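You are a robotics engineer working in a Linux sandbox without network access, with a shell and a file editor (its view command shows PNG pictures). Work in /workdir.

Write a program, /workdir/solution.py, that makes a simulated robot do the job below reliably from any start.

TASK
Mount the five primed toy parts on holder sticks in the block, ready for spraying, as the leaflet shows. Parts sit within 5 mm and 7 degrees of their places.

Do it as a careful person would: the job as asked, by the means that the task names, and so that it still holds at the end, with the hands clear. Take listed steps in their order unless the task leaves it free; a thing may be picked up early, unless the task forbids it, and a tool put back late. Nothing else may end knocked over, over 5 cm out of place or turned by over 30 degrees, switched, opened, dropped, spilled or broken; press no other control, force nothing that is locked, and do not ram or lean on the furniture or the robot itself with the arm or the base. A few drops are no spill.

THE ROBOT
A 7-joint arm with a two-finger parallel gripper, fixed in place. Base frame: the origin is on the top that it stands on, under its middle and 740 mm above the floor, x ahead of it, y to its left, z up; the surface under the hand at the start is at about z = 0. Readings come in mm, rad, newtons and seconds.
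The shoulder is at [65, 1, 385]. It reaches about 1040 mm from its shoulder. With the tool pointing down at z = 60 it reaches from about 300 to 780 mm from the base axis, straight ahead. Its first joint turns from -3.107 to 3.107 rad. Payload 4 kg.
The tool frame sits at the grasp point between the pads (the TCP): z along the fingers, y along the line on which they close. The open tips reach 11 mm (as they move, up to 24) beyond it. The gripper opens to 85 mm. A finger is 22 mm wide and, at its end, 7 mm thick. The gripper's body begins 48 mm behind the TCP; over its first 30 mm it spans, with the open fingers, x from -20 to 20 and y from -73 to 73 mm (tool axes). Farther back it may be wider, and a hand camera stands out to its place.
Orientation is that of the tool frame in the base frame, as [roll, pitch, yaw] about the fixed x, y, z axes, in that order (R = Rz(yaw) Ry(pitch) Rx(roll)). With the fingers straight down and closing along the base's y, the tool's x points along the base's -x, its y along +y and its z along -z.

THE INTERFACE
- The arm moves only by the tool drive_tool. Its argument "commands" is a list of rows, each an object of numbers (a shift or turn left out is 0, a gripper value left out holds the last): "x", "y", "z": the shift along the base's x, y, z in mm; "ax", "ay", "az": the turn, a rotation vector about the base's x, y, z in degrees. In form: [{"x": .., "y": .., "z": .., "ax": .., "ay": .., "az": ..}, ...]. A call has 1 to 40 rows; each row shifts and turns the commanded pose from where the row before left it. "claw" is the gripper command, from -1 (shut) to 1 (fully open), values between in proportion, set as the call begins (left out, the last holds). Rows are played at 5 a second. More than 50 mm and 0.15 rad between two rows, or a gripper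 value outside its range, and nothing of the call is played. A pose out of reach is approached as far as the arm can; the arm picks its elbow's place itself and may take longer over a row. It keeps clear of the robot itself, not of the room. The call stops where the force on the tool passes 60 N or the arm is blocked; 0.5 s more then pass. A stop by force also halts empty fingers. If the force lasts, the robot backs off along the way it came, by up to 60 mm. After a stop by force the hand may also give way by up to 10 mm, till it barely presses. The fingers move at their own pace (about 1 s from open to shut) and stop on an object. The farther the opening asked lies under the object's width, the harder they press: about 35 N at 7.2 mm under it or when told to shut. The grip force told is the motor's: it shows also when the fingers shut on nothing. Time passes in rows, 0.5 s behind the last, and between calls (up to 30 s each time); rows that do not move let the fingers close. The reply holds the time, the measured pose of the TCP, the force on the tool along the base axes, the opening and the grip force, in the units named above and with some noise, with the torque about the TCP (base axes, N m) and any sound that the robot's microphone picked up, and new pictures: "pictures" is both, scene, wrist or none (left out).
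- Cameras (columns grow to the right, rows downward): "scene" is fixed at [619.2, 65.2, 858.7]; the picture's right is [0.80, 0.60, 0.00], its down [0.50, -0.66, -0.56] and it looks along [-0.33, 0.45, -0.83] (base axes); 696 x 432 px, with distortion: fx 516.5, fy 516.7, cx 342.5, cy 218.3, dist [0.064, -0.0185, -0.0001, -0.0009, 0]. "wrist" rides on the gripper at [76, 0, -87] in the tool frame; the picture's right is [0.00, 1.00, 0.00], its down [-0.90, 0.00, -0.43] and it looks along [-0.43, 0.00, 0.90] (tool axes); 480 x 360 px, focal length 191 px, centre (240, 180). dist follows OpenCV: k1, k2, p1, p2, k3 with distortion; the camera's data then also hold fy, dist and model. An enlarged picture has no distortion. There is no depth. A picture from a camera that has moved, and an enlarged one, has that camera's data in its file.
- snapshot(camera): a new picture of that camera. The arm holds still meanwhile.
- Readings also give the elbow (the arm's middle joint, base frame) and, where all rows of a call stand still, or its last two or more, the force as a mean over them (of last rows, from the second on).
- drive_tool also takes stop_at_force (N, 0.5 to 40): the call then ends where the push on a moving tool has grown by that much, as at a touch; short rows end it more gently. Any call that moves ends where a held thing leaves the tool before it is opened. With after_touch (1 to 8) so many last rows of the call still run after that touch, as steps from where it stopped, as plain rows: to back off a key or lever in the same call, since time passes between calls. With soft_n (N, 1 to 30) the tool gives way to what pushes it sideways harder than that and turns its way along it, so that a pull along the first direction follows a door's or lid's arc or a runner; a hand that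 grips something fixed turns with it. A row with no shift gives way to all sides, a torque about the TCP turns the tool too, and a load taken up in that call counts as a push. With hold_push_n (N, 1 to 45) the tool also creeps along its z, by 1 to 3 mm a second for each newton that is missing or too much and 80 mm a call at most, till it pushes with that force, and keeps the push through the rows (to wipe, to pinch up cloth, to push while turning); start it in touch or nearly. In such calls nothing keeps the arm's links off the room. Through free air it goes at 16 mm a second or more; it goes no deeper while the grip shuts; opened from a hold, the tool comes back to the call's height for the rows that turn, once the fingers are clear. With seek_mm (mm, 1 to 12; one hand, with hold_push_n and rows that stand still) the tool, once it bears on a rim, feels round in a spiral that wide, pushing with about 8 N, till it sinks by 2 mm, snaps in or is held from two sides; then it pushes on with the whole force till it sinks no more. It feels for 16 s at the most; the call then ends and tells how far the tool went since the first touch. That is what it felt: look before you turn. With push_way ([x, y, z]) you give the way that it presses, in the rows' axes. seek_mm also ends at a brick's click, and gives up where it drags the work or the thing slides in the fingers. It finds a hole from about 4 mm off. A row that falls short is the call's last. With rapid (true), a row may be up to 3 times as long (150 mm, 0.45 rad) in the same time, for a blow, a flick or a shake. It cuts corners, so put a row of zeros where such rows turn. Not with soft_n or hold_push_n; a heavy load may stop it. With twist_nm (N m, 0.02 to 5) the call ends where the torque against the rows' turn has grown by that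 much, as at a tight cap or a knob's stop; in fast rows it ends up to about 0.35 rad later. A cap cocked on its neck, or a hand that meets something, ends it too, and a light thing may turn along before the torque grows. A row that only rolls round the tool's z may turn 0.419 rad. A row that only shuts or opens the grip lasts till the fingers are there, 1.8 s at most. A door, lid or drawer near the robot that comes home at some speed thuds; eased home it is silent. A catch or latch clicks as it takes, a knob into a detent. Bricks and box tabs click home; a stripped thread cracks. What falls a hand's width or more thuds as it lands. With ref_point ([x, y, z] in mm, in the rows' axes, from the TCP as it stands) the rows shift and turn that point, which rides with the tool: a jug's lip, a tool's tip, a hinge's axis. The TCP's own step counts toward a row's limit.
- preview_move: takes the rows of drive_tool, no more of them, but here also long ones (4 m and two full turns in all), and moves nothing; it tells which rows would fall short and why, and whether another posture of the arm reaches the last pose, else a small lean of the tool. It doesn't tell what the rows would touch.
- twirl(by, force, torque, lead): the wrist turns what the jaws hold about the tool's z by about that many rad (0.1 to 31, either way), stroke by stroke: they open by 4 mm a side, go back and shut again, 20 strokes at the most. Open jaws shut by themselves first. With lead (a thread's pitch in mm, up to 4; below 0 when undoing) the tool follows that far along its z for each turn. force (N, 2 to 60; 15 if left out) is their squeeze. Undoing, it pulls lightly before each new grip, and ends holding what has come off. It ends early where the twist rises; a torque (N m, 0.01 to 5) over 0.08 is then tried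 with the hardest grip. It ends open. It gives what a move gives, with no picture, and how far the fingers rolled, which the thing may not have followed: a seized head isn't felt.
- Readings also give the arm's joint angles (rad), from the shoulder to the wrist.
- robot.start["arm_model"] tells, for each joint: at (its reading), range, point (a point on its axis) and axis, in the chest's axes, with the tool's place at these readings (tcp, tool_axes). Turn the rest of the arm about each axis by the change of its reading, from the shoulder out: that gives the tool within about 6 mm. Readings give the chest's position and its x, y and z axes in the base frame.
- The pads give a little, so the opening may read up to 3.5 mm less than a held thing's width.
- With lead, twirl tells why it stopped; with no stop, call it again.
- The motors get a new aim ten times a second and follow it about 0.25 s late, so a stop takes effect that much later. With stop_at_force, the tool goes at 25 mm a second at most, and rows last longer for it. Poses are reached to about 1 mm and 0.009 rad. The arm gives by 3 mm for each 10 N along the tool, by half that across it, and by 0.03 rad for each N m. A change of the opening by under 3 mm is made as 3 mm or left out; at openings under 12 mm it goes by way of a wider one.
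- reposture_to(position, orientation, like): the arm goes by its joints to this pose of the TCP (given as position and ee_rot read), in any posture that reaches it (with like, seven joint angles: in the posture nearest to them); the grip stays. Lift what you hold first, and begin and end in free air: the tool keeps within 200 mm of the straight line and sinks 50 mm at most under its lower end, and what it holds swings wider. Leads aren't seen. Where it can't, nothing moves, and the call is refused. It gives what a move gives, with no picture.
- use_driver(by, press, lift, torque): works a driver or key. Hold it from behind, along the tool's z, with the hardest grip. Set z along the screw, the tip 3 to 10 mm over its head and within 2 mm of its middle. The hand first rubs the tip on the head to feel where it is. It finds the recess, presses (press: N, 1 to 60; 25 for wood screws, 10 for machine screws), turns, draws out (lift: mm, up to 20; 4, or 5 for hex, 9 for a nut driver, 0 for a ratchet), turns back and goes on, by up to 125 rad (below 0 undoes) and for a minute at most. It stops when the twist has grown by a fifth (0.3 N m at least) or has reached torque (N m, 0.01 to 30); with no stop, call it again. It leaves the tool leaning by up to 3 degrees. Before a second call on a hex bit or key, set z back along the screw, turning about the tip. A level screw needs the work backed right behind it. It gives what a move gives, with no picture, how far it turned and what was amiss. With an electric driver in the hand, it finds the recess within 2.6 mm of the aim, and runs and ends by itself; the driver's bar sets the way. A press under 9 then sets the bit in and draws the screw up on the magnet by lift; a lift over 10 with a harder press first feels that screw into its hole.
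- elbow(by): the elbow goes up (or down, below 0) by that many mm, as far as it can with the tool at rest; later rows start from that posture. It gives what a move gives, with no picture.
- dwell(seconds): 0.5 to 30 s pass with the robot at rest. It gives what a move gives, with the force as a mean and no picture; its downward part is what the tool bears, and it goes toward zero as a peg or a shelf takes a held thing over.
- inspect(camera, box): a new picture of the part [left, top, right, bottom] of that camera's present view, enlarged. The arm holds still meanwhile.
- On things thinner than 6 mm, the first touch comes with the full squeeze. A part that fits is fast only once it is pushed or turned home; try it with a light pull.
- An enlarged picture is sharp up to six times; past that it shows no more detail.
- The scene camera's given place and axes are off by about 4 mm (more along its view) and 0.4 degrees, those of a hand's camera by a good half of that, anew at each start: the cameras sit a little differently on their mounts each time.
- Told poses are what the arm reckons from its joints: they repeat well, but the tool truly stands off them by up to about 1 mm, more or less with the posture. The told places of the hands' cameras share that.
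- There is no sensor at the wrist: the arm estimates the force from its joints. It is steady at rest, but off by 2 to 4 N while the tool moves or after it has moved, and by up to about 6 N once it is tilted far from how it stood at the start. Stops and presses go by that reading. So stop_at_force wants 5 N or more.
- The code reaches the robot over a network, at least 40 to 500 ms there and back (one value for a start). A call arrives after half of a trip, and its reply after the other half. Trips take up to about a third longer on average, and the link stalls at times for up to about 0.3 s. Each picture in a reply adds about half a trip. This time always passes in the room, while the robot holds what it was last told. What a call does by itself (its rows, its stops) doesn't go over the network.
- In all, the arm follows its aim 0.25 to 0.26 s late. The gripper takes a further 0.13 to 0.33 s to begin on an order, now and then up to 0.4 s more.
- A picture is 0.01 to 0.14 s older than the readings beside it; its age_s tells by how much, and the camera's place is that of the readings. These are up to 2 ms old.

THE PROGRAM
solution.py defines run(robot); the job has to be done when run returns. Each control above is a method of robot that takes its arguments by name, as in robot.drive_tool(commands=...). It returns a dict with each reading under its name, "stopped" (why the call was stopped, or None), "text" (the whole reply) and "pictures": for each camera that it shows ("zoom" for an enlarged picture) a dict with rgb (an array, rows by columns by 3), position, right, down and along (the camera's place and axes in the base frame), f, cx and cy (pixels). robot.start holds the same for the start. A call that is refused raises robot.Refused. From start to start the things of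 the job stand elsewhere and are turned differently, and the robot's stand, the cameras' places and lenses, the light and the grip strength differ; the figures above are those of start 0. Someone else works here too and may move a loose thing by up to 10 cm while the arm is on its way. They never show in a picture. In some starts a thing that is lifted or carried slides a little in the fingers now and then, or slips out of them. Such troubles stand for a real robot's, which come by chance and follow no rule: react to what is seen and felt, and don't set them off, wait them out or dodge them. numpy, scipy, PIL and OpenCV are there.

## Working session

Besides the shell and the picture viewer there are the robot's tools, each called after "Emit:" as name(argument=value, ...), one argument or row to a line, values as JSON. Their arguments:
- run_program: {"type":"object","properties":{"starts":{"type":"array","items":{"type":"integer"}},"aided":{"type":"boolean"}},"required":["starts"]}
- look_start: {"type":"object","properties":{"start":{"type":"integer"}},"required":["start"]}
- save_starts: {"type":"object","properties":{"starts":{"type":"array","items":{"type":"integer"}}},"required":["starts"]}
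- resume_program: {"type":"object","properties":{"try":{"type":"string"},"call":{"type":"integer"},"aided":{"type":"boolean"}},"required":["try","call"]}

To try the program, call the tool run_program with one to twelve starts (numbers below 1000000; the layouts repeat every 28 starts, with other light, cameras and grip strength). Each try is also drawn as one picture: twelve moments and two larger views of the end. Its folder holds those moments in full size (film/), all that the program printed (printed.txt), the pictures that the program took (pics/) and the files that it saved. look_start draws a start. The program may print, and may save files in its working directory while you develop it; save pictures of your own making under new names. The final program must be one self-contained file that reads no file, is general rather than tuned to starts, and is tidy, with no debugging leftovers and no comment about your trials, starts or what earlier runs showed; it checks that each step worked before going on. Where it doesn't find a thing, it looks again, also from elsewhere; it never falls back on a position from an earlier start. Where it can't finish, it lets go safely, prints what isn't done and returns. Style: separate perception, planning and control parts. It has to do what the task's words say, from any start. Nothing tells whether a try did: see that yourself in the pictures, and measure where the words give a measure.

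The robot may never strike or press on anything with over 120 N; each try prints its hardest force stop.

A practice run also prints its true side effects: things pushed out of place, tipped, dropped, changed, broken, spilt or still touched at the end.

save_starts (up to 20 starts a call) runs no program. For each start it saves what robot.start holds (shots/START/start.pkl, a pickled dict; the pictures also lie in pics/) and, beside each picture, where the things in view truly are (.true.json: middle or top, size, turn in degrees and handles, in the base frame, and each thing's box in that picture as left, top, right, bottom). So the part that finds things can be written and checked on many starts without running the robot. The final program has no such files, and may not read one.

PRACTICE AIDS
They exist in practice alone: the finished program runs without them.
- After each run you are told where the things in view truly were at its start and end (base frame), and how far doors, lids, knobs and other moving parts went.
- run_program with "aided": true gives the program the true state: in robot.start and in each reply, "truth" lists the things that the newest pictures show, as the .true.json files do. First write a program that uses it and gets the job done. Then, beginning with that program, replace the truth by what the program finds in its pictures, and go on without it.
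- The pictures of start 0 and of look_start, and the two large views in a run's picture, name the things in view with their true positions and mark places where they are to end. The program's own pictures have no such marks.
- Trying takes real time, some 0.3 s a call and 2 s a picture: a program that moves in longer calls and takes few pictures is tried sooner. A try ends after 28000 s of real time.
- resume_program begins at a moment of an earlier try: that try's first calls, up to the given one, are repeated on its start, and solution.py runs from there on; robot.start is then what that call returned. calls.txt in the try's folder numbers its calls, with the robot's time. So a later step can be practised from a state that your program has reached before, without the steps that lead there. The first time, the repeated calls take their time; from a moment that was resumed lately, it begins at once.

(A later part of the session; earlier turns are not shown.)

```bash
cd /workdir; cat src/5_job.py
```

```text
# ======================================================================================================================
# The job
# ======================================================================================================================

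class Job:
    MOST_TROUBLES, MOST_TRIPS = 14, 30
    SEEN, FAINT = 0.3, 0.22  # the matches from which a thing counts as found, and as still there
    WELL_SEATED, SEATED = (3.3, 4.5), (5.0, 7.0)  # how far (mm, degrees) a thing should be, and may be, off its place
    PROBES = np.array([(0, 0, 0), (0, 0, 0), (1.5, 0, 0), (-0.8, 1.3, 0), (-0.8, -1.3, 0)])  # aims round a mouth

    def __init__(self, robot):
        self.robot = robot
        self.arm = Arm(robot)
        self.eyes = Eyes(robot, self.arm)
        self.planner = Planner(self.arm.kinematics, self.eyes.lens(self.eyes.scene).eye)
        self.world = None
        self.held = None  # in the tool's frame
        self.calibrated = False
        self.false_alarms = 0
        self.deliveries = 0  # how often the held thing has been on its way
        self.mountings = Counter()  # how often each seat has been filled

    def run(self):
        troubles = trips = 0
        surveyed = current = False
        while troubles < self.MOST_TROUBLES and trips < self.MOST_TRIPS:
            try:
                if not current:
                    self.survey()
                    surveyed = current = True
                kind = self.held.kind if self.held else self.next_kind()
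                if kind:
                    trips, surveyed = trips + 1, False
                    if self.held or self.fetch(kind):
                        current = self.deliver()
                elif surveyed:
                    break
                else:
                    current = False
            except (Trouble, self.robot.Refused) as trouble:
                print("Trouble:", trouble)
                troubles, current = troubles + 1, False
        self.wind_up()

    def next_kind(self):
        """The first step of the leaflet that is open and has its things at hand."""
        at_hand = {thing.kind for thing in self.world.loose}
        return next((kind for kind in KIT if kind in at_hand and self.world.free_holes(kind)), None)

    def wind_up(self):
        """Leaves the hand empty and clear, and tells what isn't done."""
        for _ in range(3):
            try:
                if self.held:
                    self.set_down(self.planner.delivery(self.world, self.held, self.arm.angles, may_mount=False)[1])
                self.rise_to(300)
                break
            except (Trouble, self.robot.Refused) as trouble:
                print("Trouble:", trouble)
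        done = [kind for kind, _ in self.world.mounted] if self.world else []
        missing = [f"{count - done.count(kind)} x {kind.name}" for kind, count in KIT.items() if done.count(kind) < count]
        print("Not mounted: " + ", ".join(missing) if missing else "All five parts are mounted.")

    # Moving

    def check_grip(self):
        if self.held and self.arm.opening < 0.6 * self.held.kind.width:
            name, self.held = self.held.kind.name, None
            raise Trouble(f"the {name} has left the fingers")

    def check_move(self, arrived):
        self.check_grip()
        if not arrived:
            raise Trouble(f"a move fell short ({self.arm.stopped})")

    def rise_to(self, height):
        if self.arm.pose[2, 3] < height:
            self.arm.glide(shifted(self.arm.pose, UP * (height - self.arm.pose[2, 3])), pace=40)

    def travel(self, stance):
        """Brings the tool to a stance's hover."""
        if not stance:
            raise Trouble("no pose of the arm is free for the next step")
        space = Space(self.world, ground=UNDER_PART_HEIGHT)  # loose things may have been moved into the way
        route = self.planner.route(space, self.arm.angles, stance.angles, self.arm.opening, self.held)
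        self.planner.shunned.append(stance.pose)
        if not route:
            self.rise_to(self.arm.pose[2, 3] + 60)
            raise Trouble("no free way to the next pose")
        for angles in route:
            self.check_move(self.arm.swing(angles))
        self.planner.shunned.pop()

    def let_go(self):
        """Opens the fingers round the held thing, which now stands by itself, and draws back."""
        arm = self.arm
        arm.open_to(open_width(self.held.kind))
        self.held = None
        self.check_move(arm.glide(self.planner.way_out(Space(self.world), arm.pose, arm.angles, arm.opening)))

    # Looking

    def carried_thing(self):
        return Thing(self.held.kind, self.arm.pose @ self.held.pose)

    def in_sight(self):
        return self.world.things + ([self.carried_thing()] if self.held else [])

    def missing(self, *kinds):
        return sum(KIT[kind] for kind in kinds) - sum(thing.kind in kinds for thing in self.in_sight())

    def blinded(self, views):
        for view in views:
            view.add_blinds([t.solid.grown(-1) for t in (self.world.block, self.world.leaflet) if t])
        return views

    def look_at(self, points, margin=15.0):
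        return self.blinded([self.eyes.look(camera, points, margin) for camera in (self.eyes.wrist, self.eyes.scene)])

    def look_from(self, target, distance, headings, slant=0):
        self.travel(self.planner.viewpoint(Space(self.world), target, distance, headings, slant, self.arm.angles))

    def look_over_board(self, along=0.0, slant=0):
        board = self.world.board
        self.look_from(carried(board.pose, [(along, 0, 0)])[0], 450, yaw_of(board.pose) + np.array([0, np.pi]), slant)

    def look_aside(self, side):
        board = self.world.board
        self.look_from(carried(board.pose, [(0, 220 * side, 60)])[0], 450, yaw_of(board.pose) + np.array([0, np.pi]), 15)
        return self.eyes.look(self.eyes.wrist)

    def get_bearings(self):
        """Finds the board, the leaflet and the block, and learns from the block how the cameras truly sit."""
        self.rise_to(380)
        board = find_board([self.eyes.look(self.eyes.scene)])
        if board.match < self.SEEN:
            self.rise_to(self.arm.pose[2, 3] + 100)
            board = find_board([self.eyes.look(camera) for camera in (self.eyes.scene, self.eyes.wrist)])
        if board.match < 0.5 * self.SEEN:
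            raise Trouble("the board isn't in sight")
        world = self.world = World(Thing(BOARD, pose_of(board.middle * [1, 1, 0] + UP * BOARD_TOP, yawed(yaw_of(board.pose)))))
        self.look_over_board()
        overview = [self.eyes.look(camera) for camera in (self.eyes.scene, self.eyes.wrist)]
        fit({world.board: ON_THE_LEVEL}, overview[1:], (15, 8, 4, 2))
        fit({world.board: FIXED, self.eyes.scene: SCENE_CAMERA_PLAY}, overview[:1], (15, 8, 4, 2))
        world.leaflet = find_leaflet(overview + [self.look_aside(side) for side in (-1, 1)], world.board)
        world.block = find_block(overview, world.board)
        scene = self.eyes.look(self.eyes.scene, world.block.solid.rim_points(300), 25)
        close, heading = [], np.arctan2(self.arm.pose[1, 1], self.arm.pose[0, 1])
        for turned, distance, slant in ((0, 230, 0), (2.0, 280, 30), (-2.0, 280, 30)):
            self.look_from(world.block.middle, distance, [heading + turned], slant)
            close.append(self.eyes.look(self.eyes.wrist, world.block.solid.rim_points(300), 25))
        world.block = sweep(BLOCK, [world.block.pose], grid(10, 2), close, 3)[0]
        fit({world.block: ON_THE_LEVEL, self.eyes.wrist: HAND_CAMERA_PLAY}, close, (6, 4, 3, 2, 1, 1, 0.7))
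        fit({world.board: ON_THE_LEVEL}, overview[1:], (4, 2))
        fit({world.block: FIXED, world.board: Play((2, 2, 0), (0, 0, 0.3)), self.eyes.scene: SCENE_CAMERA_PLAY},
            [overview[0], scene], (8, 5, 3, 2, 1, 1))
        if min(match_of(world.block, [view])[0] for view in close + [scene]) < self.SEEN:
            self.eyes.wrist.pose, self.eyes.scene.pose = np.eye(4), np.eye(4)
            raise Trouble("the pictures of the block don't agree")
        self.calibrated = True

    def survey(self):
        """Finds all things anew, and looks from further places while any is missing."""
        if not self.calibrated:
            self.get_bearings()
        if not self.held:
            self.arm.open_to(max(self.arm.opening, 26))
        for along, slant in ((0, 0), (200, 15), (-200, 15), (0, 30)):
            self.look_over_board(along, slant)
            self.take_stock()
            if not self.missing(*KIT):
                return
        print("Not all things are in sight.")

    def take_stock(self):
        world = self.world
        tiles = [carried(world.board.pose, grid((150, 180), 30, (0, 40)) + [x, 0, 0]) for x in (-290, 0, 290)]
        views = [self.eyes.look(camera, tile) for tile in tiles for camera in (self.eyes.wrist, self.eyes.scene)]
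        held = [self.carried_thing()] if self.held else []
        block = best_fit([Thing(BLOCK, world.block.pose)], views, (3, 2, 1), others=list(world.mounted.values()) + held)
        if block.match < self.SEEN:
            block = find_block(views, world.board, world.block)
        if block.match < 0.6 * self.SEEN:
            raise Trouble("the block isn't in sight")
        world.block, world.loose = block, []
        self.blinded(views)
        if world.mounted:
            self.check_seats(held)
        others = self.in_sight()
        sticks = []
        if self.missing(*STICKS):
            sticks = [identify_stick(cork, views, others) for cork in cork_spots(views, world)]
            sticks = [stick for stick in sticks if is_stick_coloured(stick, views, world.board)]
        parts = []
        for middle in round_spots(views, world):
            if sum(part.match > 1.3 * self.SEEN for part in parts) >= self.missing(*PARTS):
                break
            close = self.blinded([self.eyes.look(self.eyes.scene, middle[None], 45)]) + views
            parts.append(identify_part(middle, close, world, PARTS, whiteness(middle, views, world.board), others))
        for thing in sorted(sticks + parts, key=lambda t: -t.match):
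            if thing.match > self.FAINT and self.missing(thing.kind) and not overlaps(thing, self.in_sight()):
                world.loose.append(thing)
        lying = [thing.middle for thing in world.loose if thing.kind in STICKS]
        if lying and not world.rack_known:
            if np.median(carried(inverse(world.board.pose), lying)[:, 0]) > 0:
                world.board.pose = world.board.pose @ pose_of(rotation=yawed(np.pi))
            world.rack_known = True

    def check_seats(self, others):
        """Keeps as mounted only what is seen in its place, or is hidden there."""
        world, capped = self.world, set()
        world.mounted = {key: Thing(key[0], pose_of(world.seat(*key))) for key in world.mounted}
        views = self.look_at(np.vstack([on_axis(thing, (25, thing.kind.length)) for thing in world.mounted.values()]), 30)
        for kind, hole in sorted(world.mounted, key=lambda key: key[0] in STICKS):
            if (kind, hole) in capped:
                continue
            found = follow(world.mounted[kind, hole], views, world.things + others)
            if found.shown > 0.3:
                del world.mounted[kind, hole]
                if found.match < self.FAINT:
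                    continue
                self.book(found, hole)
            capped.add((HOLDER[kind], hole))

    def book(self, thing, hole):
        """Enters a thing that was seen at a seat as mounted, or as loose if it has to be mounted anew."""
        key = thing.kind, hole
        off = np.linalg.norm(thing.middle - self.world.seat(*key) - UP * thing.kind.waist)
        limit = self.WELL_SEATED if thing.kind in PARTS and self.mountings[key] < 3 else self.SEATED
        if off < limit[0] and degrees_between(axis_of(thing.pose), UP) < limit[1]:
            self.world.mounted[key] = thing
        else:
            print(f"A {thing.kind.name} sits askew.")
            self.world.loose.append(thing)

    def check_surroundings(self):
        """Raises trouble if something has been moved since it was last seen."""
        views = self.blinded([self.eyes.look(self.eyes.wrist), self.eyes.look(self.eyes.scene, self.world.board.solid.rim_points(700))])
        others = self.in_sight()
        gone = [thing for thing in self.world.loose + [self.world.block] if has_gone(thing, views, others)]
        if gone and self.false_alarms < 2:
            self.false_alarms += 1
            raise Trouble(f"a {gone[0].kind.name} isn't where it was")

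    # Handling

    def fetch(self, kind):
        """Picks up a thing of that kind. Returns False if a closer look calls for a new plan."""
        world, arm = self.world, self.arm
        grasp = self.planner.choose_grasp(world, kind, arm.angles)
        if not grasp:
            raise Trouble(f"no {kind.name} can be gripped")
        planned, stance = grasp.thing, grasp.stance
        arm.open_to(open_width(kind))
        self.travel(stance)
        self.check_surroundings()
        views, others = self.look_at(planned.balls()[:, :3], 30), [t for t in world.things if t is not planned]
        thing = follow(planned, views, others)
        if kind in PARTS and thing.middle[2] < BLOCK_TOP:
            thing = identify_part(thing.middle + axis_of(thing.pose), views, world, [kind], others=others)
        if thing.match < self.FAINT:
            self.planner.shunned.append(stance.pose)
            raise Trouble(f"the {kind.name} isn't where it was")
        world.loose[world.loose.index(planned)] = thing
        if np.linalg.norm(thing.middle - planned.middle) > 5 or degrees_between(axis_of(thing.pose), axis_of(planned.pose)) > 10:
            return False
        change = pose_of(thing.middle, aligning(axis_of(planned.pose), axis_of(thing.pose))) @ pose_of(-planned.middle)
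        target = change @ stance.pose
        way_back = place_of(stance.hover) - place_of(stance.pose)
        self.check_move(arm.glide(shifted(target, way_back * 0.7)))
        arrived = arm.glide(target, pace=5, stop_at_force=12) and arm.settle(target)
        if arrived:
            in_hand = inverse(arm.pose) @ thing.pose
            arm.open_to(0)
        if not arrived or not -5 < arm.opening - kind.width < (2 if kind in STICKS else 8):
            self.planner.shunned.append(stance.pose)
            opening = arm.opening
            arm.open_to(open_width(kind))
            arm.glide(shifted(arm.pose, way_back))
            raise Trouble(f"the grip on the {kind.name} failed at an opening of {opening:.0f} mm")
        world.loose.remove(thing)
        self.held, self.deliveries = Thing(kind, in_hand), 0
        self.check_move(arm.glide(shifted(arm.pose, UP * 12), pace=6) and arm.glide(shifted(target, way_back + UP * 10)))
        self.measure_held(self.look_at(self.carried_thing().balls()[:, :3], 45))
        return True

    def measure_held(self, views):
        thing = find_held(self.carried_thing(), self.arm.pose, views)
        if thing.match > self.SEEN:
            self.held.pose = inverse(self.arm.pose) @ thing.pose

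    def deliver(self):
        """Mounts the held thing, or sets it down for a better grip. Returns whether all places are still known."""
        self.deliveries += 1
        hole, stance = self.planner.delivery(self.world, self.held, self.arm.angles, may_mount=self.deliveries <= 3)
        if hole is None:
            self.set_down(stance)
        else:
            self.mount(hole, stance)
        return hole is not None

    def aimed(self, place, axis=UP):
        """The tool pose nearest to the present one that puts the held thing's foot at a place."""
        thing = self.carried_thing().pose
        return pose_of(place, aligning(axis_of(thing), axis)) @ shifted(self.arm.pose, -place_of(thing))

    def set_down(self, stance):
        self.travel(stance)
        goal = stance.pose @ self.held.pose
        self.check_surroundings()
        self.measure_held(self.look_at(self.carried_thing().balls()[:, :3], 30))
        target = self.aimed(place_of(goal), axis_of(goal))
        self.check_move(self.arm.glide(shifted(target, UP * 30)))
        self.arm.glide(target, pace=4, stop_at_force=12)
        self.check_grip()
        self.world.loose.append(self.carried_thing())
        self.let_go()

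    def sight_seat(self, hole):
        """Measures the held thing and its seat in the same pictures. Returns the middle of the hole's or cork's top."""
        world, kind, arm = self.world, self.held.kind, self.arm
        key = HOLDER[kind], hole
        holder = Thing(key[0], world.mounted[key].pose) if kind in PARTS else None
        mouth = world.seat(kind, hole) + UP * (CORK_LENGTH if holder else HOLE_DEPTH)
        spots = np.vstack([self.carried_thing().balls()[:, :3], mouth, world.seat(*key) + UP * HOLE_DEPTH])
        views = self.look_at(spots, 45)
        views[1].camera = Camera("scene", self.eyes.scene.pose)
        self.measure_held(views)
        thing, block = self.carried_thing(), Thing(BLOCK, world.block.pose)
        plays = {thing: held_play(arm.pose), block: Play((2, 2, 0.7), (0.1, 0.1, 0.5)), views[1].camera: Play((1, 1, 1), (0, 0, 0))}
        others = [t for k, t in world.mounted.items() if k != key] + world.loose + [thing]
        if holder:
            plays[holder] = Play((1.5, 1.5, 0.7), (1, 1, 0))
            others.append(holder)
        fit(plays, views, (3, 2, 1, 0.7), others)
        if (holder or block).match < self.FAINT:
            raise Trouble(f"the seat of the {kind.name} isn't where it was")
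        self.held.pose = inverse(arm.pose) @ thing.pose
        if block.match >= self.FAINT:
            world.block = block
        if holder:
            world.mounted[key] = holder
            return carried(holder.pose, [UP * holder.kind.length])[0]
        return world.seat(kind, hole) + UP * HOLE_DEPTH

    def mount(self, hole, stance):
        """Brings the held thing onto its seat and lets go, unless it has slid so far that a new plan is needed."""
        world, kind, arm = self.world, self.held.kind, self.arm
        planned = self.held.pose
        gap = max((stance.pose @ planned)[2, 3] - world.seat(kind, hole)[2], 0) + 0.5

        def plan_holds():
            slid, turned = map(np.linalg.norm, pose_error(planned, self.held.pose))
            seated = self.aimed(world.seat(kind, hole) + UP * gap)
            return slid < 20 and turned < 0.3 and min(Space(world).hand_room(seated, open_width(kind), kind.width)) > 0

        self.travel(stance)
        self.check_surroundings()
        mouth = self.sight_seat(hole)
        for aside in self.PROBES:
            if plan_holds():
                self.check_move(arm.glide(self.aimed(mouth + UP * 8)))
                mouth = self.sight_seat(hole)
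            if not plan_holds():
                self.rise_to(stance.hover[2, 3])
                return
            self.check_move(arm.settle(self.aimed(mouth + UP * 3 + aside)))
            start = arm.pose
            if self.push_home(mouth, world.seat(kind, hole) + UP * gap) and self.looks_seated(hole, gap):
                return self.leave_mounted(hole)
            self.rise_to(start[2, 3] + 5)
        self.planner.shunned.append(stance.pose)
        self.rise_to(stance.hover[2, 3])
        raise Trouble(f"the {kind.name} doesn't go onto its seat")

    def push_home(self, mouth, seat):
        """Lowers the held thing straight from over the mouth, then onto its seat. Returns whether it got there."""
        arm = self.arm
        if arm.glide(shifted(arm.pose, UP * (mouth[2] - 8 - self.carried_thing().pose[2, 3])), pace=2, stop_at_force=16):
            arm.glide(self.aimed(seat), pace=4, stop_at_force=30)
        self.check_grip()
        return self.carried_thing().pose[2, 3] - seat[2] < 3

    def looks_seated(self, hole, gap):
        """Whether the pictures leave the held thing on its seat, and don't show it pushed aside in the fingers."""
        views = self.look_at(self.carried_thing().balls()[:, :3], 30)
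        thing = find_held(self.carried_thing(), self.arm.pose, views)
        off = place_of(thing.pose) - self.world.seat(thing.kind, hole)
        return np.linalg.norm(off[:2]) < 4 and off[2] < gap + 6 and degrees_between(axis_of(thing.pose), UP) < 8

    def leave_mounted(self, hole):
        """Lets go of a seated thing and checks that it stays in its place."""
        world, kind = self.world, self.held.kind
        if kind in PARTS:
            self.right_holder(hole)
        placed = Thing(kind, pose_of(world.seat(kind, hole)))
        self.mountings[kind, hole] += 1
        self.false_alarms = 0
        world.mounted[kind, hole] = placed
        self.let_go()
        thing = follow(placed, self.look_at(placed.balls()[:, :3], 30), world.things)
        if thing.match < self.FAINT:
            raise Trouble(f"the {kind.name} isn't seen on its seat")
        del world.mounted[kind, hole]
        self.book(thing, hole)

    def right_holder(self, hole):
        """A leaning stick has its foot at the wall of its hole: tilting it the other way brings the foot back."""
        holder = self.world.mounted[HOLDER[self.held.kind], hole]
        lean = axis_of(holder.pose) * [1, 1, 0]
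        if np.linalg.norm(lean) > 0.018:
            upright = self.arm.pose
            self.arm.glide(shifted(upright, -unit(lean) * 0.018 * holder.kind.length), pace=1)
            self.arm.glide(upright, pace=1)
        self.check_grip()


def run(robot):
    Job(robot).run()
```

```bash
cd /workdir; cat dev.py viz.py st.py t8.py ed.py; cat wrapper.py
```

```text
"""Development wrapper: logs what the job does and keeps every view with the fits made on it."""
import sys,time,pickle,traceback; sys.path.insert(0,'/workdir')
import sol, viz
from viz import *
TROUBLES=6; LOG=None; T0=time.time()
def log(*a):
    print(f'{time.time()-T0:5.0f}',*a,file=LOG,flush=True)
def fmt(x):
    if isinstance(x,Thing): return f'{x.kind.name[:5]}@{x.middle.round(1)}t{degrees_between(axis_of(x.pose),UP):.1f}m{x.match:.2f}s{x.shown:.1f}'
    return str(x)
STATE={'n':0,'depth':0,'job':None}
def save(tag,views,things,others=()):
    ims=[]
    for v in views[:6]:
        im=draw(v,things,balls=()); ims.append(cv2.resize(im,(int(im.shape[1]*360/im.shape[0]),360),interpolation=cv2.INTER_AREA))
    STATE['n']+=1; name=f'o{STATE["n"]:03d}_{tag}'; mont(ims,min(len(ims),3),name+'.jpg'); return name
def wrap_fn(name,views_at):
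    f=getattr(sol,name)
    def g(*a,**k):
        r=f(*a,**k); vs=a[views_at]
        extra=''
        if name in('find_held','follow'): extra='moved '+str((r.middle-a[0].middle).round(1))+f' {degrees_between(axis_of(r.pose),axis_of(a[0].pose)):.1f}deg per view '+str(np.round([match_of(r,[v]) for v in vs],2).tolist())
        tag=save(name,vs,[r]); log('   ',name,fmt(r),extra,tag)
        if name in('find_block','find_leaflet'): pickle.dump(dict(views=[pack(v) for v in vs],board=a[1].pose),open(tag+'.pkl','wb'))
        if name=='find_held': pickle.dump(dict(kind=a[0].kind.name,pose=a[0].pose,tool=a[1],views=[pack(v) for v in vs]),open(tag+'.pkl','wb'))
        return r
    setattr(sol,name,g)
for n,i in (('find_board',0),('find_block',0),('find_leaflet',0),('identify_part',1),('identify_stick',1),('follow',1),('find_held',2)): wrap_fn(n,i)
_rs=sol.round_spots
def rs_(views,world):
    r=_rs(views,world); STATE['n']+=1
    pickle.dump(dict(views=[pack(v) for v in views],world=pack_world(world)),open(f'o{STATE["n"]:03d}_stock.pkl','wb')); return r
sol.round_spots=rs_
_fit=sol.fit
def fit_(plays,views,reaches,others=()):
    before={b:b.pose.copy() for b in plays}; _fit(plays,views,reaches,others)
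    if len(plays)>1:
        th=[b for b in plays if isinstance(b,Thing)]
        log('    joint',' | '.join((fmt(b) if b in th else b.name)+' d'+str((place_of(b.pose)-place_of(before[b])).round(1))+f'{np.degrees(np.linalg.norm(pose_error(b.pose,before[b])[1])):.1f}' for b in plays),save('joint',views,th))
sol.fit=fit_
_gone=sol.has_gone
def gone_(thing,views,others):
    r=_gone(thing,views,others); looks=[match_of(thing,[v],others,slack=1.5) for v in views]
    if r or (max(l[1] for l in looks)>.75 and max(l[0] for l in looks)<.35): log('    gone?',r,fmt(thing),np.round(looks,2).tolist(),save('gone',views,[thing]))
    return r
sol.has_gone=gone_
def wrap_m(cls,name,after=None):
    f=getattr(cls,name)
    def g(self,*a,**k):
        if not after: log(name,*[fmt(x) if isinstance(x,Thing) else getattr(x,'name',x if isinstance(x,(int,float)) else '') for x in a])
        r=f(self,*a,**k)
        if after: after(self,r,*a,**k)
        return r
    setattr(cls,name,g)
for n in ('survey','get_bearings','fetch','mount','set_down','wind_up'): wrap_m(Job,n)
wrap_m(Job,'take_stock',lambda s,r:log('  stock',[fmt(t) for t in s.world.loose],[(k[0].name[:5],k[1]) for k in s.world.mounted]))
wrap_m(Job,'travel',lambda s,r,st:log(f'  travel cost {st.cost:.1f} tilt {degrees_between(axis_of(st.pose),-UP):.0f}',s.arm.angles))
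wrap_m(Job,'push_home',lambda s,r,mouth,seat:log('  push',r,'foot-seat',(place_of(s.carried_thing().pose)-seat).round(1),'F',STATE['last'].get('force')))
wrap_m(Job,'book',lambda s,r,t,hole:log('  book',t.kind.name,hole,(t.kind,hole) in s.world.mounted,(t.middle-s.world.seat(t.kind,hole)-UP*t.kind.waist).round(1),f'{degrees_between(axis_of(t.pose),UP):.1f}'))
class Spy:
    def __init__(s,r): s.r=r; s.start=r.start; s.Refused=r.Refused; s.n=0
    def __getattr__(s,name):
        f=getattr(s.r,name)
        def g(**k):
            s.n+=1
            try: r=f(**k)
            except s.r.Refused as e: log(f'   #{s.n} REFUSED',name,str(e)[:200]); raise
            if 'position' in r:
                STATE['last']=r
                keys=('time_s','position','ee_rot','force','ft_torque','opening','grasp_force','joint angles','elbow','chest','joints allow')
                extra=[l for l in r['text'].split('\n') if l and not l.startswith(keys)] if name!='snapshot' else []
                extra=[l for l in extra if not l.startswith(('mean force','stopped in'))]
                if r['stopped'] or 'claw' in k or extra or max(map(abs,r['force']))>9: log(f'   #{s.n} {name} t{r["time_s"]:.0f}',r['position'],'open',r['opening'],'F',r['force'],(r['stopped'] or '')[:70],' '.join(l for l in extra if not l.startswith(('mean force','stopped in')))[:200])
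            return r
        return g
def run(robot):
    global LOG,T0
    LOG=open('log.txt','w'); T0=time.time(); said=[]
    def say(*a): log('PRINT',*a); said.append(' '.join(map(str,a)))
    sol.print=say; Job.MOST_TROUBLES=TROUBLES
    try: sol.run(Spy(robot))
    except Exception: log(traceback.format_exc()); print(traceback.format_exc()[-600:])
    print('; '.join(s for s in said if not s.startswith('Mounted')),f'[{time.time()-T0:.0f}s]')
import cv2,numpy as np,json,pickle
import sol
from sol import *
from mont import mont
np.set_printoptions(precision=2,suppress=True,linewidth=170)
def pic(path):
    d=json.load(open(path.replace('.png','.json'))); d={k:(np.array(v) if isinstance(v,list) else v) for k,v in d.items()}
    d['rgb']=cv2.imread(path)[:,:,::-1].copy(); return d
def draw(view,things,rgb=None,scale=1,balls=(),crop=None):
    if rgb is None: rgb=view.rgb
    im=cv2.resize(rgb[:,:,::-1],None,fx=scale,fy=scale,interpolation=cv2.INTER_CUBIC).copy()
    allp=[]
    for t in things:
        p,tg=outline(t.kind,t.pose,view); s=view.sees(p,balls); u=(view.project(p)+.5)*scale-.5
        allp.append(u)
        for x,ok in zip(u,s):
            if abs(x).max()<1e4: cv2.circle(im,tuple(int(round(v*8)) for v in x),8,(0,255,0) if ok else (0,0,255),-1,cv2.LINE_AA,3)
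        x=u.min(0)
        if abs(x).max()<1e4: cv2.putText(im,f'{t.kind.name[:2]}{t.match:.2f}',(int(x[0]),int(x[1])-3),0,.4,(255,0,0),1)
    if crop is not None:
        u=np.vstack(allp); a=np.maximum(u.min(0)-crop,0).astype(int); b=(u.max(0)+crop).astype(int); im=im[a[1]:b[1],a[0]:b[0]]
    return im
_init=View.__init__
def _keep(self,picture,*a,**k):
    _init(self,picture,*a,**k); self.rgb=picture['rgb']; self.picture=picture
View.__init__=_keep
def load_log(path):
    log=pickle.load(open(path+'/log.pkl','rb')); cams={'scene':Camera('scene'),'wrist':Camera('wrist')}
    for e in log:
        e['view']=View(e['picture'],cams[e['cam']],[Box(*b) for b in e['blinds']])
    return log,cams

def pack(v): return dict(picture=v.picture,cam=(v.camera.name,v.camera.pose),blinds=[(b.frame,b.low,b.high) for b in v.blinds])
def unpack(d): return View(d['picture'],Camera(*d['cam']),[Box(*b) for b in d['blinds']])
KINDS={k.name:k for k in KIT}
ALLK={k.name:k for k in list(KIT)+[BOARD,BLOCK,LEAFLET]}
def pack_world(w):
    p=lambda t:t and (t.kind.name,t.pose)
    return dict(board=p(w.board),leaflet=p(w.leaflet),block=p(w.block),rack=w.rack_known,loose=[p(t) for t in w.loose],mounted={(k.name,h):p(t) for (k,h),t in w.mounted.items()})
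def unpack_world(d):
    u=lambda t:t and Thing(ALLK[t[0]],t[1])
    return World(u(d['board']),u(d['leaflet']),u(d['block']),d['rack'],[u(t) for t in d['loose']],{(ALLK[k],h):u(t) for (k,h),t in d['mounted'].items()})
import cv2,numpy as np,sys,glob
d=sys.argv[1]; ims=[cv2.imread(glob.glob(f'/workdir/runs/{d}/o{int(n):03d}_*.jpg')[0]) for n in sys.argv[3:]]
w=max(i.shape[1] for i in ims)
cv2.imwrite(f'/workdir/my/{sys.argv[2]}.png',np.vstack([cv2.copyMakeBorder(i,0,0,0,w-i.shape[1],0) for i in ims]))
from viz import *
import glob,sys,time
for p in sorted(glob.glob('runs/02[0-2]*/*_find_held.pkl'))[int(sys.argv[1])::2]:
    f=pickle.load(open(p,'rb')); k=KINDS[f['kind']]
    views=[unpack(v) for v in f['views']]; t0=Thing(k,f['pose'])
    t=find_held(t0,f['tool'],views); a=degrees_between(axis_of(t.pose),axis_of(t0.pose))
    if a>2.5 or np.linalg.norm(t.middle-t0.middle)>2.5: print(p[5:-14],k.name,(t.middle-t0.middle).round(1),f'{a:.1f} m{t.match:.2f}',flush=True)
def sub(path,a,b):
    path='/workdir/src/'+{'m':'1_model','v':'2_perception','p':'3_planning','c':'4_control','j':'5_job'}[path]+'.py' if len(path)==1 else path
    s=open(path).read(); assert s.count(a)==1,(s.count(a),path,a); open(path,'w').write(s.replace(a,b))
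def between(path,a,b,new):
    path='/workdir/src/'+{'m':'1_model','v':'2_perception','p':'3_planning','c':'4_control','j':'5_job'}[path]+'.py' if len(path)==1 else path
    s=open(path).read(); assert s.count(a)==1,(s.count(a),a); i=s.index(a); j=s.index(b,i+1) if b else len(s); open(path,'w').write(s[:i]+new+s[j:])
import sys; sys.path.insert(0,'/workdir')
from dev import run
```

```bash
cd /workdir; ls runs | tail -20; sed -n 1,200p runs/025_start64/log.txt | cut -c1-220 | sed -n 25,75p; python3 st.py 025_start64 a 22 23 25 27
```

```text
017_start16
018_start16
019_start16
020_start16
021_start15
021_start27
021_start3
021_start8
022_start34
022_start36
022_start40
022_start43
023_start6
024_start40
025_start28
025_start29
025_start54
025_start62
025_start64
025_start68
  131     identify_part body@[690.4 -59.7  29.6]t0.0m0.65s4.3  o016_identify_part
  145     identify_part head@[888.8 232.9  19. ]t115.0m0.52s3.0  o017_identify_part
  145   stock ['body@[710.1 102.1  29.3]t0.0m0.66s5.0', 'body@[690.4 -59.7  29.6]t0.0m0.65s4.3', 'head@[801.2 109.6  28.5]t0.0m0.62s5.0', 'head@[735.5 209.9  28.6]t0.0m0.59s4.7', 'head@[888.8 232.9  19. ]t115.0m0.52s3.0'
  145 fetch long stick
  154    #33 drive_tool t87 [534.3, 52.3, 360.4] open 25.6 F [-0.1, 0.2, 0.4]  
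  157   travel cost 1.0 tilt 40 [-0.9   0.95  0.02  1.85  2.01 -0.81 -0.46]
  158     gone? False long @[346.  -77.4  27. ]t90.4m0.47s4.0 [[0.33, 1.0], [0.29, 0.31]] o018_gone
  159     follow long @[ 477.3 -216.6   25.1]t89.0m0.55s1.3 moved [ 0.1 -0.1 -0.1] 0.6deg per view [[0.47, 0.95], [0.75, 0.34]] o019_follow
  163    #44 drive_tool t103 [477.2, -217.1, 39.5] open 8.1 F [-1.2, -1.5, 0.6]  
  167     find_held long @[ 475.9 -216.9   91.6]t89.7m0.62s0.7 moved [-1.  -0.6  1.5] 0.7deg per view [[0.44, 0.32], [0.78, 0.34]] o020_find_held
  167 mount 0 
  177   travel cost 0.9 tilt 49 [-0.19  1.14 -0.02  1.13  2.44 -1.44  2.4 ]
  180     find_held long @[589.1 122.2 155.4]t1.1m0.52s0.5 moved [-0.3  1.1 -1.7] 1.1deg per view [[0.58, 0.33], [0.32, 0.16]] o021_find_held
  180     joint long @[589.2 122.  155.6]t0.8m0.56s0.5 d[ 0.3 -0.5  0.2]0.3 | block@[567.1  51.1  52. ]t0.0m0.63s0.8 d[ 0.7  0.5 -0. ]0.1 | scene d[ 0.3 -0.4  0.3]0.0 o022_joint
  183     find_held long @[590.4 119.2 101.3]t39.7m0.42s0.8 moved [  0.6  -1.6 -33.6] 39.8deg per view [[0.42, 0.75], [0.0, 0.0]] o023_find_held
  183     joint long @[590.6 118.7 101.2]t39.2m0.40s0.8 d[ 0.4 -1.  -0.6]0.5 | block@[567.1  50.8  52.1]t0.0m0.61s0.7 d[-0.  -0.3  0.1]0.0 | scene d[ 0.4 -0.3  0.1]0.0 o024_joint
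  184 mount 0 
  187   travel cost 0.5 tilt 9 [ 0.4   0.85  0.45  1.37  2.63 -1.13  2.45]
  190     find_held long @[593.1 121.1 151.3]t1.3m0.25s1.6 moved [-0.1 -0.3 -1. ] 1.4deg per view [[0.44, 0.8], [0.04, 0.77]] o025_find_held
  190     joint long @[593.2 121.  151.4]t1.4m0.24s1.6 d[ 0.5 -2.2 -0.8]1.4 | block@[566.7  50.9  52.1]t0.0m0.61s0.8 d[-0.4  0.   0. ]0.0 | scene d[ 0.  -0.2  0.1]0.0 o026_joint
  193     find_held long @[590.4 120.4 136.5]t0.8m0.22s1.6 moved [ 0.5 -0.5  0.7] 0.5deg per view [[0.45, 0.82], [-0.04, 0.76]] o027_find_held
  193     joint long @[590.3 120.6 136.1]t1.1m0.22s1.5 d[ 1.1 -1.2  0.4]0.9 | block@[566.7  50.8  52.1]t0.0m0.63s0.7 d[ 0. -0. -0.]0.0 | scene d[ 0.  -0.1  0.2]0.0 o028_joint
  199   push True foot-seat [-0.1  0.7  0.1] F [-0.1, -0.3, 1.1]
  200     find_held long @[589.7 121.1 103.5]t0.0m0.25s1.2 moved [ 0.2 -0.1  0.8] 0.1deg per view [[0.49, 0.64], [-0.0, 0.59]] o029_find_held
  202    #75 drive_tool t138 [580.9, 130.2, 137.9] open 26.4 F [-0.2, -0.3, 1.2]  
  204     follow long @[595.9 114.1 102.3]t0.1m0.01s1.6 moved [ 6.3 -6.4  0.2] 0.1deg per view [[0.06, 0.79], [-0.03, 0.8]] o030_follow
  204 PRINT Trouble: the long stick isn't seen on its seat
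  204 survey
  205    #79 drive_tool t141 [588.3, 120.7, 196.7] open 26.4 F [0.1, -0.6, 0.2]  
  210   travel cost 0.9 tilt 12 [-0.14  0.76 -0.04  0.91 -0.11  1.65  2.44]
  213     follow long @[588.1 119.6 102.4]t1.6m0.05s1.6 moved [-1.6 -1.   0.3] 1.6deg per view [[0.11, 0.81], [-0.02, 0.79]] o031_follow
  215     identify_stick short@[406.2 -85.5  25.6]t89.7m0.45s4.0  o032_identify_stick
  216     identify_stick long @[345.9 -76.9  26.2]t90.6m0.49s3.9  o033_identify_stick
  217     identify_stick short@[ 472.  -154.8   23.7]t89.2m0.47s4.0  o034_identify_stick
  218     identify_stick long @[ 411.7 -146.    25. ]t91.1m0.48s3.9  o035_identify_stick
  220     identify_stick short@[531.2 186.7  17.3]t90.3m0.30s3.7  o036_identify_stick
  228     identify_part head@[802.2 111.2  27.2]t0.0m0.62s5.0  o038_identify_part
  232     identify_part head@[736.6 212.3  26.9]t0.0m0.68s4.3  o039_identify_part
  237     identify_part body@[710.5 103.3  28.2]t0.0m0.64s5.0  o040_identify_part
  242     identify_part body@[690.9 -58.6  28.4]t0.0m0.63s3.8  o041_identify_part
  248     identify_part head@[891.  234.7  18.1]t111.2m0.50s3.0  o042_identify_part
  248   stock ['head@[736.6 212.3  26.9]t0.0m0.68s4.3', 'body@[710.5 103.3  28.2]t0.0m0.64s5.0', 'body@[690.9 -58.6  28.4]t0.0m0.63s3.8', 'head@[802.2 111.2  27.2]t0.0m0.62s5.0', 'head@[891.  234.7  18.1]t111.2m0.50s3.0'
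  256   travel cost 0.7 tilt 27 [ 0.68  0.73  0.05  1.12  0.46  1.27 -1.59]
  260     identify_stick short@[405.8 -85.4  24.8]t88.1m0.45s4.0  o043_identify_stick
  261     identify_stick short@[ 472.2 -155.3   24.7]t89.3m0.44s4.0  o044_identify_stick
  262     identify_stick long @[345.3 -76.4  25. ]t88.4m0.48s4.0  o045_identify_stick
  263     identify_stick long @[ 411.8 -146.3   25.3]t90.7m0.45s3.9  o046_identify_stick
  264     identify_stick short@[533.1 186.4  18.3]t91.7m0.33s2.8  o047_identify_stick
  273     identify_part head@[735.4 209.8  28.9]t0.0m0.58s4.2  o049_identify_part
  278     identify_part head@[801.  109.4  28.7]t0.0m0.57s5.0  o050_identify_part
  284     identify_part body@[709.7 101.4  29.9]t0.0m0.59s6.0  o051_identify_part
```

View /workdir/my/a.png

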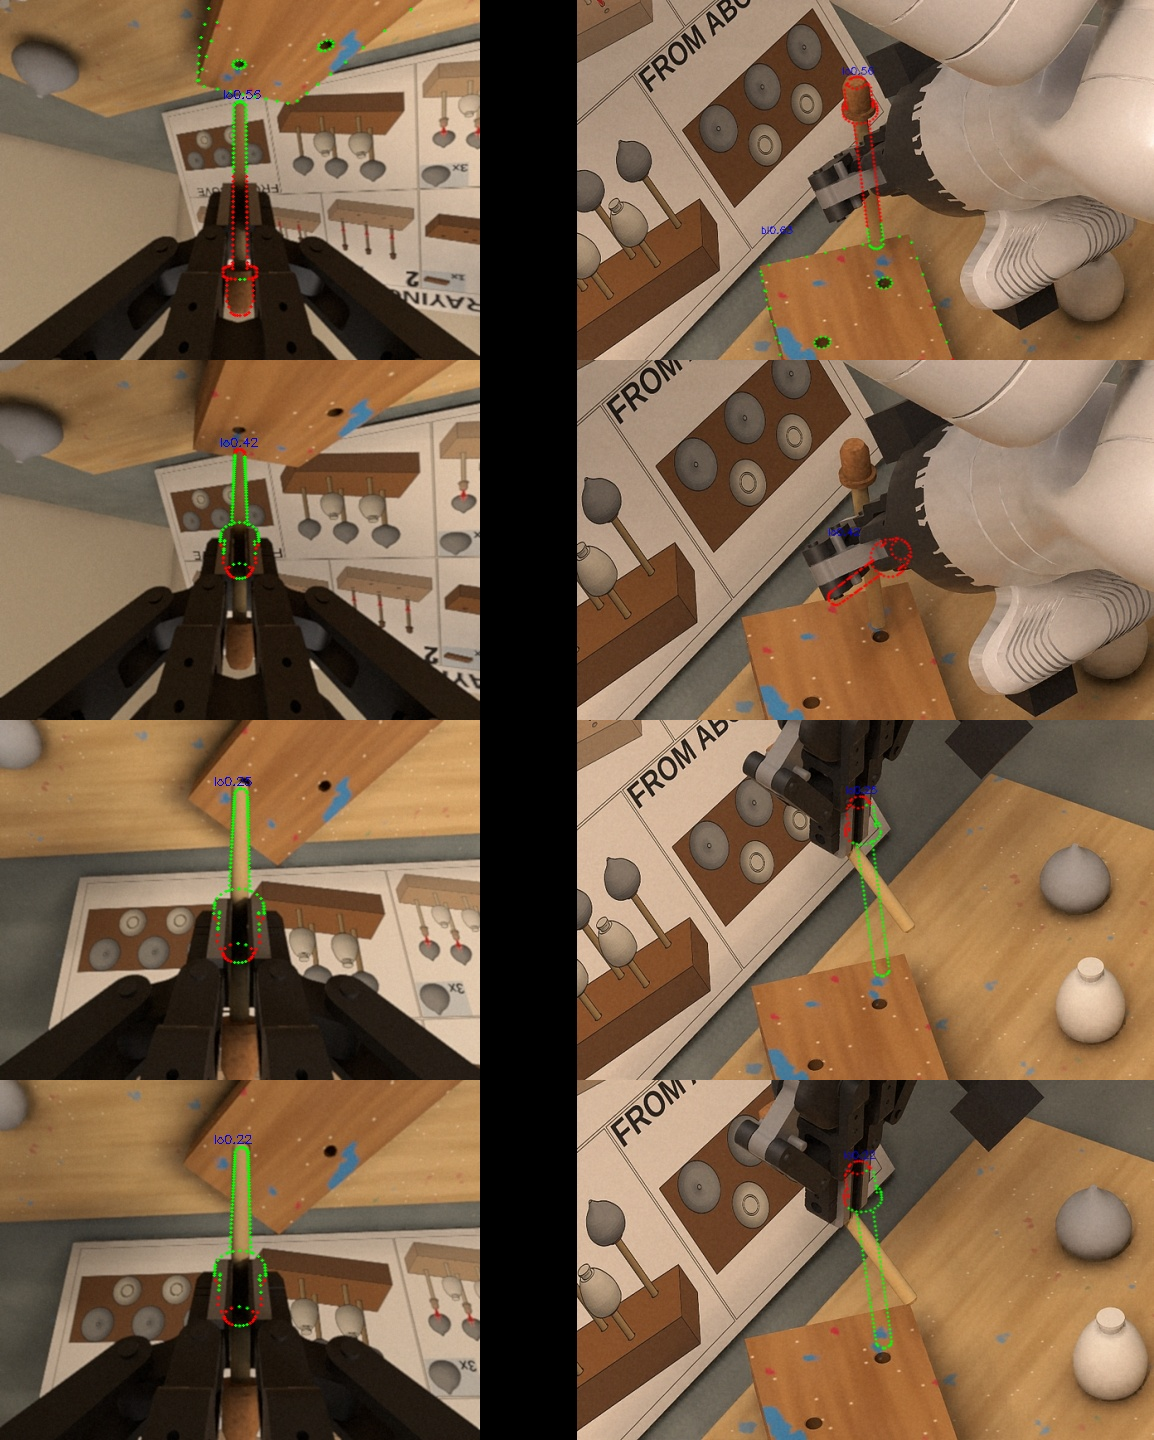

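```bash
cd /workdir; cat > t10.py <<'E'
import glob,re,numpy as np
rows=[]
for p in sorted(glob.glob('runs/02[0-9]*/log.txt')):
    for l in open(p):
        m=re.search(r'find_held (\w+) ?@.*moved \[(.*?)\] ([\d.]+)deg per view (\[\[.*\]\]) (o\d+)',l)
        if m:
            v=eval(m[4]); rows.append((p[5:-8],m[5],m[1],np.linalg.norm([float(x) for x in m[2].split()]),float(m[3]),*v[0],*v[1]))
print(len(rows))
for k in ('long','short','head','body'):
    a=np.array([r[3:] for r in rows if r[2]==k]); print(k,len(a))
    for n,i in (('wrist',2),('scene',4)):
        s=a[:,i+1]>=.1; print('  ',n,'shown pct',np.percentile(a[:,i+1],[0,5,25,50]).round(2),'match',np.percentile(a[s,i],[0,1,5,25,50]).round(2))
for r in rows:
    if (r[6]>=.1 and r[5]<.27) or (r[8]>=.1 and r[7]<.27) or r[3]>6 or r[4]>8: print(r[:3],np.round(r[3:],2))
E
python3 t10.py
```

```text
531
long 168
   wrist shown pct [0.12 0.16 0.32 0.36] match [0.28 0.3  0.36 0.48 0.57]
   scene shown pct [0.   0.13 0.34 0.62] match [-0.04  0.02  0.42  0.63  0.68]
short 116
   wrist shown pct [0.02 0.02 0.2  0.23] match [0.18 0.27 0.32 0.43 0.54]
   scene shown pct [0.   0.13 0.21 0.58] match [0.11 0.13 0.34 0.5  0.58]
head 157
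   wrist shown pct [0.6  0.68 0.75 0.79] match [0.26 0.27 0.42 0.55 0.62]
   scene shown pct [0.   0.04 0.32 0.39] match [0.28 0.32 0.45 0.61 0.71]
body 90
   wrist shown pct [0.6  0.63 0.67 0.71] match [0.41 0.42 0.45 0.52 0.59]
   scene shown pct [0.   0.17 0.28 0.38] match [0.38 0.42 0.52 0.69 0.74]
('021_start15', 'o044', 'short') [23.26 48.8   0.55  0.21  0.11  0.13]
('021_start15', 'o045', 'short') [0.65 1.1  0.47 0.23 0.12 0.63]
('021_start27', 'o103', 'short') [1.15 0.2  0.18 0.2  0.63 0.78]
('022_start34', 'o131', 'head') [0.73 9.8  0.34 0.72 0.58 0.85]
('022_start34', 'o135', 'head') [0.17 1.   0.26 0.74 0.6  0.8 ]
('022_start34', 'o139', 'head') [0.2  0.3  0.26 0.72 0.64 0.82]
('022_start43', 'o046', 'short') [1.51 0.7  0.65 0.22 0.26 0.12]
('025_start62', 'o120', 'head') [ 1.92 17.2   0.45  0.67  0.76  0.26]
('025_start64', 'o023', 'long') [33.64 39.8   0.42  0.75  0.    0.  ]
('025_start64', 'o025', 'long') [1.05 1.4  0.44 0.8  0.04 0.77]
('025_start64', 'o027', 'long') [ 0.99  0.5   0.45  0.82 -0.04  0.76]
('025_start64', 'o029', 'long') [ 0.83  0.1   0.49  0.64 -0.    0.59]
```

```bash
cd /workdir; grep -n "o09[5-9]\|o1[0-2][0-9]\|push\|travel" runs/025_start62/log.txt | sed -n '/o095/,$p' | cut -c1-200 | head -60; python3 st.py 025_start62 a 101 104 120 124
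```

```text
183:  529     find_held head@[451.4  15.6 170.4]t0.5m0.65s1.1 moved [0.3 0.6 0.1] 0.4deg per view [[0.68, 0.82], [0.53, 0.24]] o095_find_held
184:  529     joint head@[451.7  15.4 170.6]t0.5m0.72s1.0 d[ 0.2 -0.2  0.2]0.1 | block@[466.9  31.2  51.4]t0.3m0.67s0.4 d[ 0.   0.2 -0.1]0.0 | scene d[ 0.2  0.5 -0. ]0.0 | long @[452.2  15.1 101.8]t0.
185:  536   push True foot-seat [-0.3 -0.4 -0.4] F [4.1, 1.6, 0.3]
186:  538     find_held head@[451.4  14.9 145.6]t0.3m0.61s1.0 moved [0. 0. 0.] 0.4deg per view [[0.69, 0.79], [0.33, 0.23]] o097_find_held
188:  543     follow head@[452.7  15.5 146.5]t0.3m0.76s2.0 moved [1.1 0.2 1. ] 0.3deg per view [[0.76, 1.0], [0.76, 1.0]] o098_follow
192:  545   travel cost 0.6 tilt 30 [ 0.71  1.24 -0.03  0.92  0.    1.52 -0.06]
193:  547     follow head@[430.6 334.   20.1]t36.9m0.65s1.5 moved [ 0.8 -0.6  1.7] 1.0deg per view [[0.62, 1.0], [0.7, 0.47]] o099_follow
194:  549     identify_part head@[430.3 334.2  19.8]t40.2m0.57s1.5  o100_identify_part
196:  559     find_held head@[430.8 333.9  85.9]t34.8m0.59s1.1 moved [0.6 0.2 1.6] 5.6deg per view [[0.5, 0.74], [0.77, 0.32]] o101_find_held
198:  565   travel cost 0.5 tilt 3 [ 0.23  0.37  0.04  2.15  0.02  0.58 -0.2 ]
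199:  569     find_held head@[400.3  65.6 200.1]t0.9m0.51s1.1 moved [-0.4  0.3 -0.4] 1.0deg per view [[0.48, 0.72], [0.58, 0.38]] o102_find_held
200:  569     joint head@[400.1  65.6 199.7]t1.1m0.53s1.1 d[-0.2  0.1 -0.4]0.3 | block@[467.   31.1  51.5]t0.3m0.70s0.4 d[ 0.1 -0.1  0. ]0.1 | scene d[0.  0.3 0.1]0.0 | long @[402.6  63.2 102.3]t0.7m0
201:  573     find_held head@[403.2  62.5 171.8]t0.5m0.54s1.1 moved [-0.  -0.   0.4] 0.1deg per view [[0.5, 0.71], [0.62, 0.35]] o104_find_held
202:  573     joint head@[403.1  62.5 171.3]t0.5m0.57s1.1 d[ 0.1  0.1 -0.5]0.8 | block@[466.9  30.9  51.5]t0.3m0.71s0.4 d[-0.1 -0.2 -0. ]0.0 | scene d[-0.2  0.4  0.1]0.0 | long @[402.6  63.  102.3]t0.
204:  580   push False foot-seat [ 5.5 -0.2 17.9] F [2.4, -0.4, -0.3]
205:  587     find_held head@[402.8  62.5 173.1]t0.3m0.56s1.0 moved [-0.2 -0.2  0.9] 0.1deg per view [[0.5, 0.68], [0.71, 0.32]] o106_find_held
206:  587     joint head@[402.6  62.3 172.8]t0.7m0.55s1.0 d[-0.3 -0.2 -0.3]0.4 | block@[466.9  30.7  51.5]t0.3m0.71s0.4 d[ 0.  -0.1  0. ]0.1 | scene d[-0.4  0.3  0.1]0.0 | long @[401.4  63.  102.5]t0.
208:  594   push False foot-seat [ 3.5  0.2 18.7] F [2.4, -0.5, 0.6]
209:  600     find_held head@[402.4  63.4 172. ]t3.3m0.50s1.1 moved [0.2 0.4 0.5] 3.4deg per view [[0.46, 0.68], [0.59, 0.39]] o108_find_held
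210:  600     joint head@[402.2  63.5 171.7]t3.2m0.53s1.1 d[-0.1  0.1 -0.3]0.3 | block@[467.   31.   51.5]t0.3m0.72s0.4 d[ 0.1  0.3 -0. ]0.1 | scene d[-0.1  0.3  0.1]0.0 | long @[401.7  63.4 102.5]t0.
212:  607   push False foot-seat [ 6.2 -0.4 19.1] F [2.7, 1.6, -0.8]
213:  612     find_held head@[401.6  63.5 170.9]t0.2m0.54s1.1 moved [ 0.2 -0.1 -0.3] 0.1deg per view [[0.48, 0.72], [0.64, 0.41]] o110_find_held
214:  612     joint head@[401.7  63.4 170.6]t0.7m0.55s1.1 d[-0.1 -0.1 -0.3]0.5 | block@[467.2  30.8  51.5]t0.3m0.71s0.4 d[ 0.2 -0.2  0.1]0.0 | scene d[-0.2  0.4  0. ]0.0 | long @[402.   63.2 102.6]t0.
216:  620   push False foot-seat [ 2.5  1.5 18.3] F [0.9, 0.3, -0.7]
217:  625     find_held head@[401.6  63.2 171.8]t0.0m0.58s1.1 moved [-0.3  0.2  0.4] 0.3deg per view [[0.54, 0.73], [0.64, 0.4]] o112_find_held
218:  625     joint head@[401.5  63.1 171.7]t0.2m0.57s1.1 d[-0.   0.  -0.1]0.1 | block@[466.9  31.1  51.6]t0.3m0.71s0.3 d[-0.4  0.3  0. ]0.1 | scene d[-0.1  0.1 -0. ]0.0 | long @[401.8  63.6 102.6]t0.
220:  631   push False foot-seat [ 4.  -0.7 18.9] F [-0.1, -0.7, 0.8]
223:  639   travel cost 0.3 tilt 12 [-0.16  0.15 -0.07  1.87 -0.19  0.99  0.99]
224:  642     follow body@[507.6  23.3 109.1]t0.8m0.75s2.0 moved [0.5 0.6 0.7] 0.8deg per view [[0.66, 1.0], [0.84, 1.0]] o114_follow
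226:  643     follow body@[457.1  71.7 109.2]t0.7m0.78s2.0 moved [0.4 0.5 0.8] 0.7deg per view [[0.74, 1.0], [0.82, 1.0]] o115_follow
228:  643     follow head@[502.  -33.9 146.2]t0.3m0.65s2.0 moved [ 0.2 -0.6  0.5] 0.3deg per view [[0.63, 1.0], [0.67, 1.0]] o116_follow
230:  643     follow head@[452.8  15.7 146.7]t0.5m0.72s2.0 moved [1.3 0.4 1. ] 0.5deg per view [[0.74, 1.0], [0.69, 1.0]] o117_follow
232:  643     follow long @[400.9  64.  102. ]t0.1m0.58s1.6 moved [-0.2  0.1  0.3] 0.1deg per view [[0.45, 0.8], [0.71, 0.79]] o118_follow
236:  651   travel cost 0.3 tilt 4 [ 0.14  0.42 -0.    2.05 -0.07  0.73  2.37]
237:  654     find_held head@[399.6  66.1 201.4]t17.2m0.54s0.9 moved [-1.5  0.8  0.9] 17.2deg per view [[0.45, 0.67], [0.76, 0.26]] o120_find_held
238:  654     joint head@[399.9  65.9 200.7]t17.2m0.58s0.9 d[ 0.3 -0.1 -0.6]0.2 | block@[467.4  30.7  51.3]t0.3m0.66s0.6 d[ 0.7 -0.5 -0.2]0.1 | scene d[-0.2  0.8  0.2]0.0 | long @[401.9  63.4 102.3]t0
240:  659   travel cost 0.5 tilt 17 [-0.66  0.49 -0.76  2.19  0.07  0.52  2.54]
241:  662     find_held head@[393.7  66.8 204.7]t0.3m0.54s1.0 moved [-0.4  0.7  0.2] 0.2deg per view [[0.48, 0.72], [0.68, 0.31]] o122_find_held
242:  662     joint head@[394.   66.6 204.1]t0.4m0.57s1.0 d[ 0.2 -0.3 -0.5]0.2 | block@[467.1  30.6  51.3]t0.3m0.63s0.6 d[-0.3 -0.  -0. ]0.0 | scene d[-0.3  0.7  0.1]0.0 | long @[401.9  63.3 102.4]t0.
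243:  666     find_held head@[401.5  63.8 172.2]t0.4m0.71s1.0 moved [-0.5 -0.   0.4] 0.1deg per view [[0.67, 0.7], [0.8, 0.3]] o124_find_held
244:  666     joint head@[401.8  63.7 171.7]t0.2m0.71s1.0 d[ 0.3 -0.  -0.5]0.2 | block@[467.2  30.9  51.4]t0.3m0.65s0.6 d[0.1 0.3 0.1]0.0 | scene d[0.  0.6 0.1]0.0 | long @[402.1  63.5 102.6]t0.4m0.58
245:  676   push True foot-seat [ 0.2 -0.  -0.1] F [3.4, 1.4, -0.7]
246:  678     find_held head@[401.7  63.5 146.4]t0.5m0.75s1.0 moved [-0.  -0.1  0.6] 0.4deg per view [[0.7, 0.66], [0.86, 0.32]] o126_find_held
248:  685     follow head@[402.4  64.7 146.3]t0.6m0.79s2.0 moved [0.9 1.1 0.9] 0.6deg per view [[0.75, 1.0], [0.83, 1.0]] o127_follow
252:  688   travel cost 0.5 tilt 12 [-0.13  0.15 -0.02  1.88 -0.2   0.99  1.01]
253:  691     follow body@[507.7  23.2 109.2]t0.8m0.75s2.0 moved [0.6 0.5 0.9] 0.8deg per view [[0.63, 1.0], [0.86, 1.0]] o128_follow
255:  691     follow body@[457.2  72.1 109.2]t0.9m0.78s2.0 moved [0.6 0.8 1. ] 0.9deg per view [[0.72, 1.0], [0.83, 1.0]] o129_follow
```

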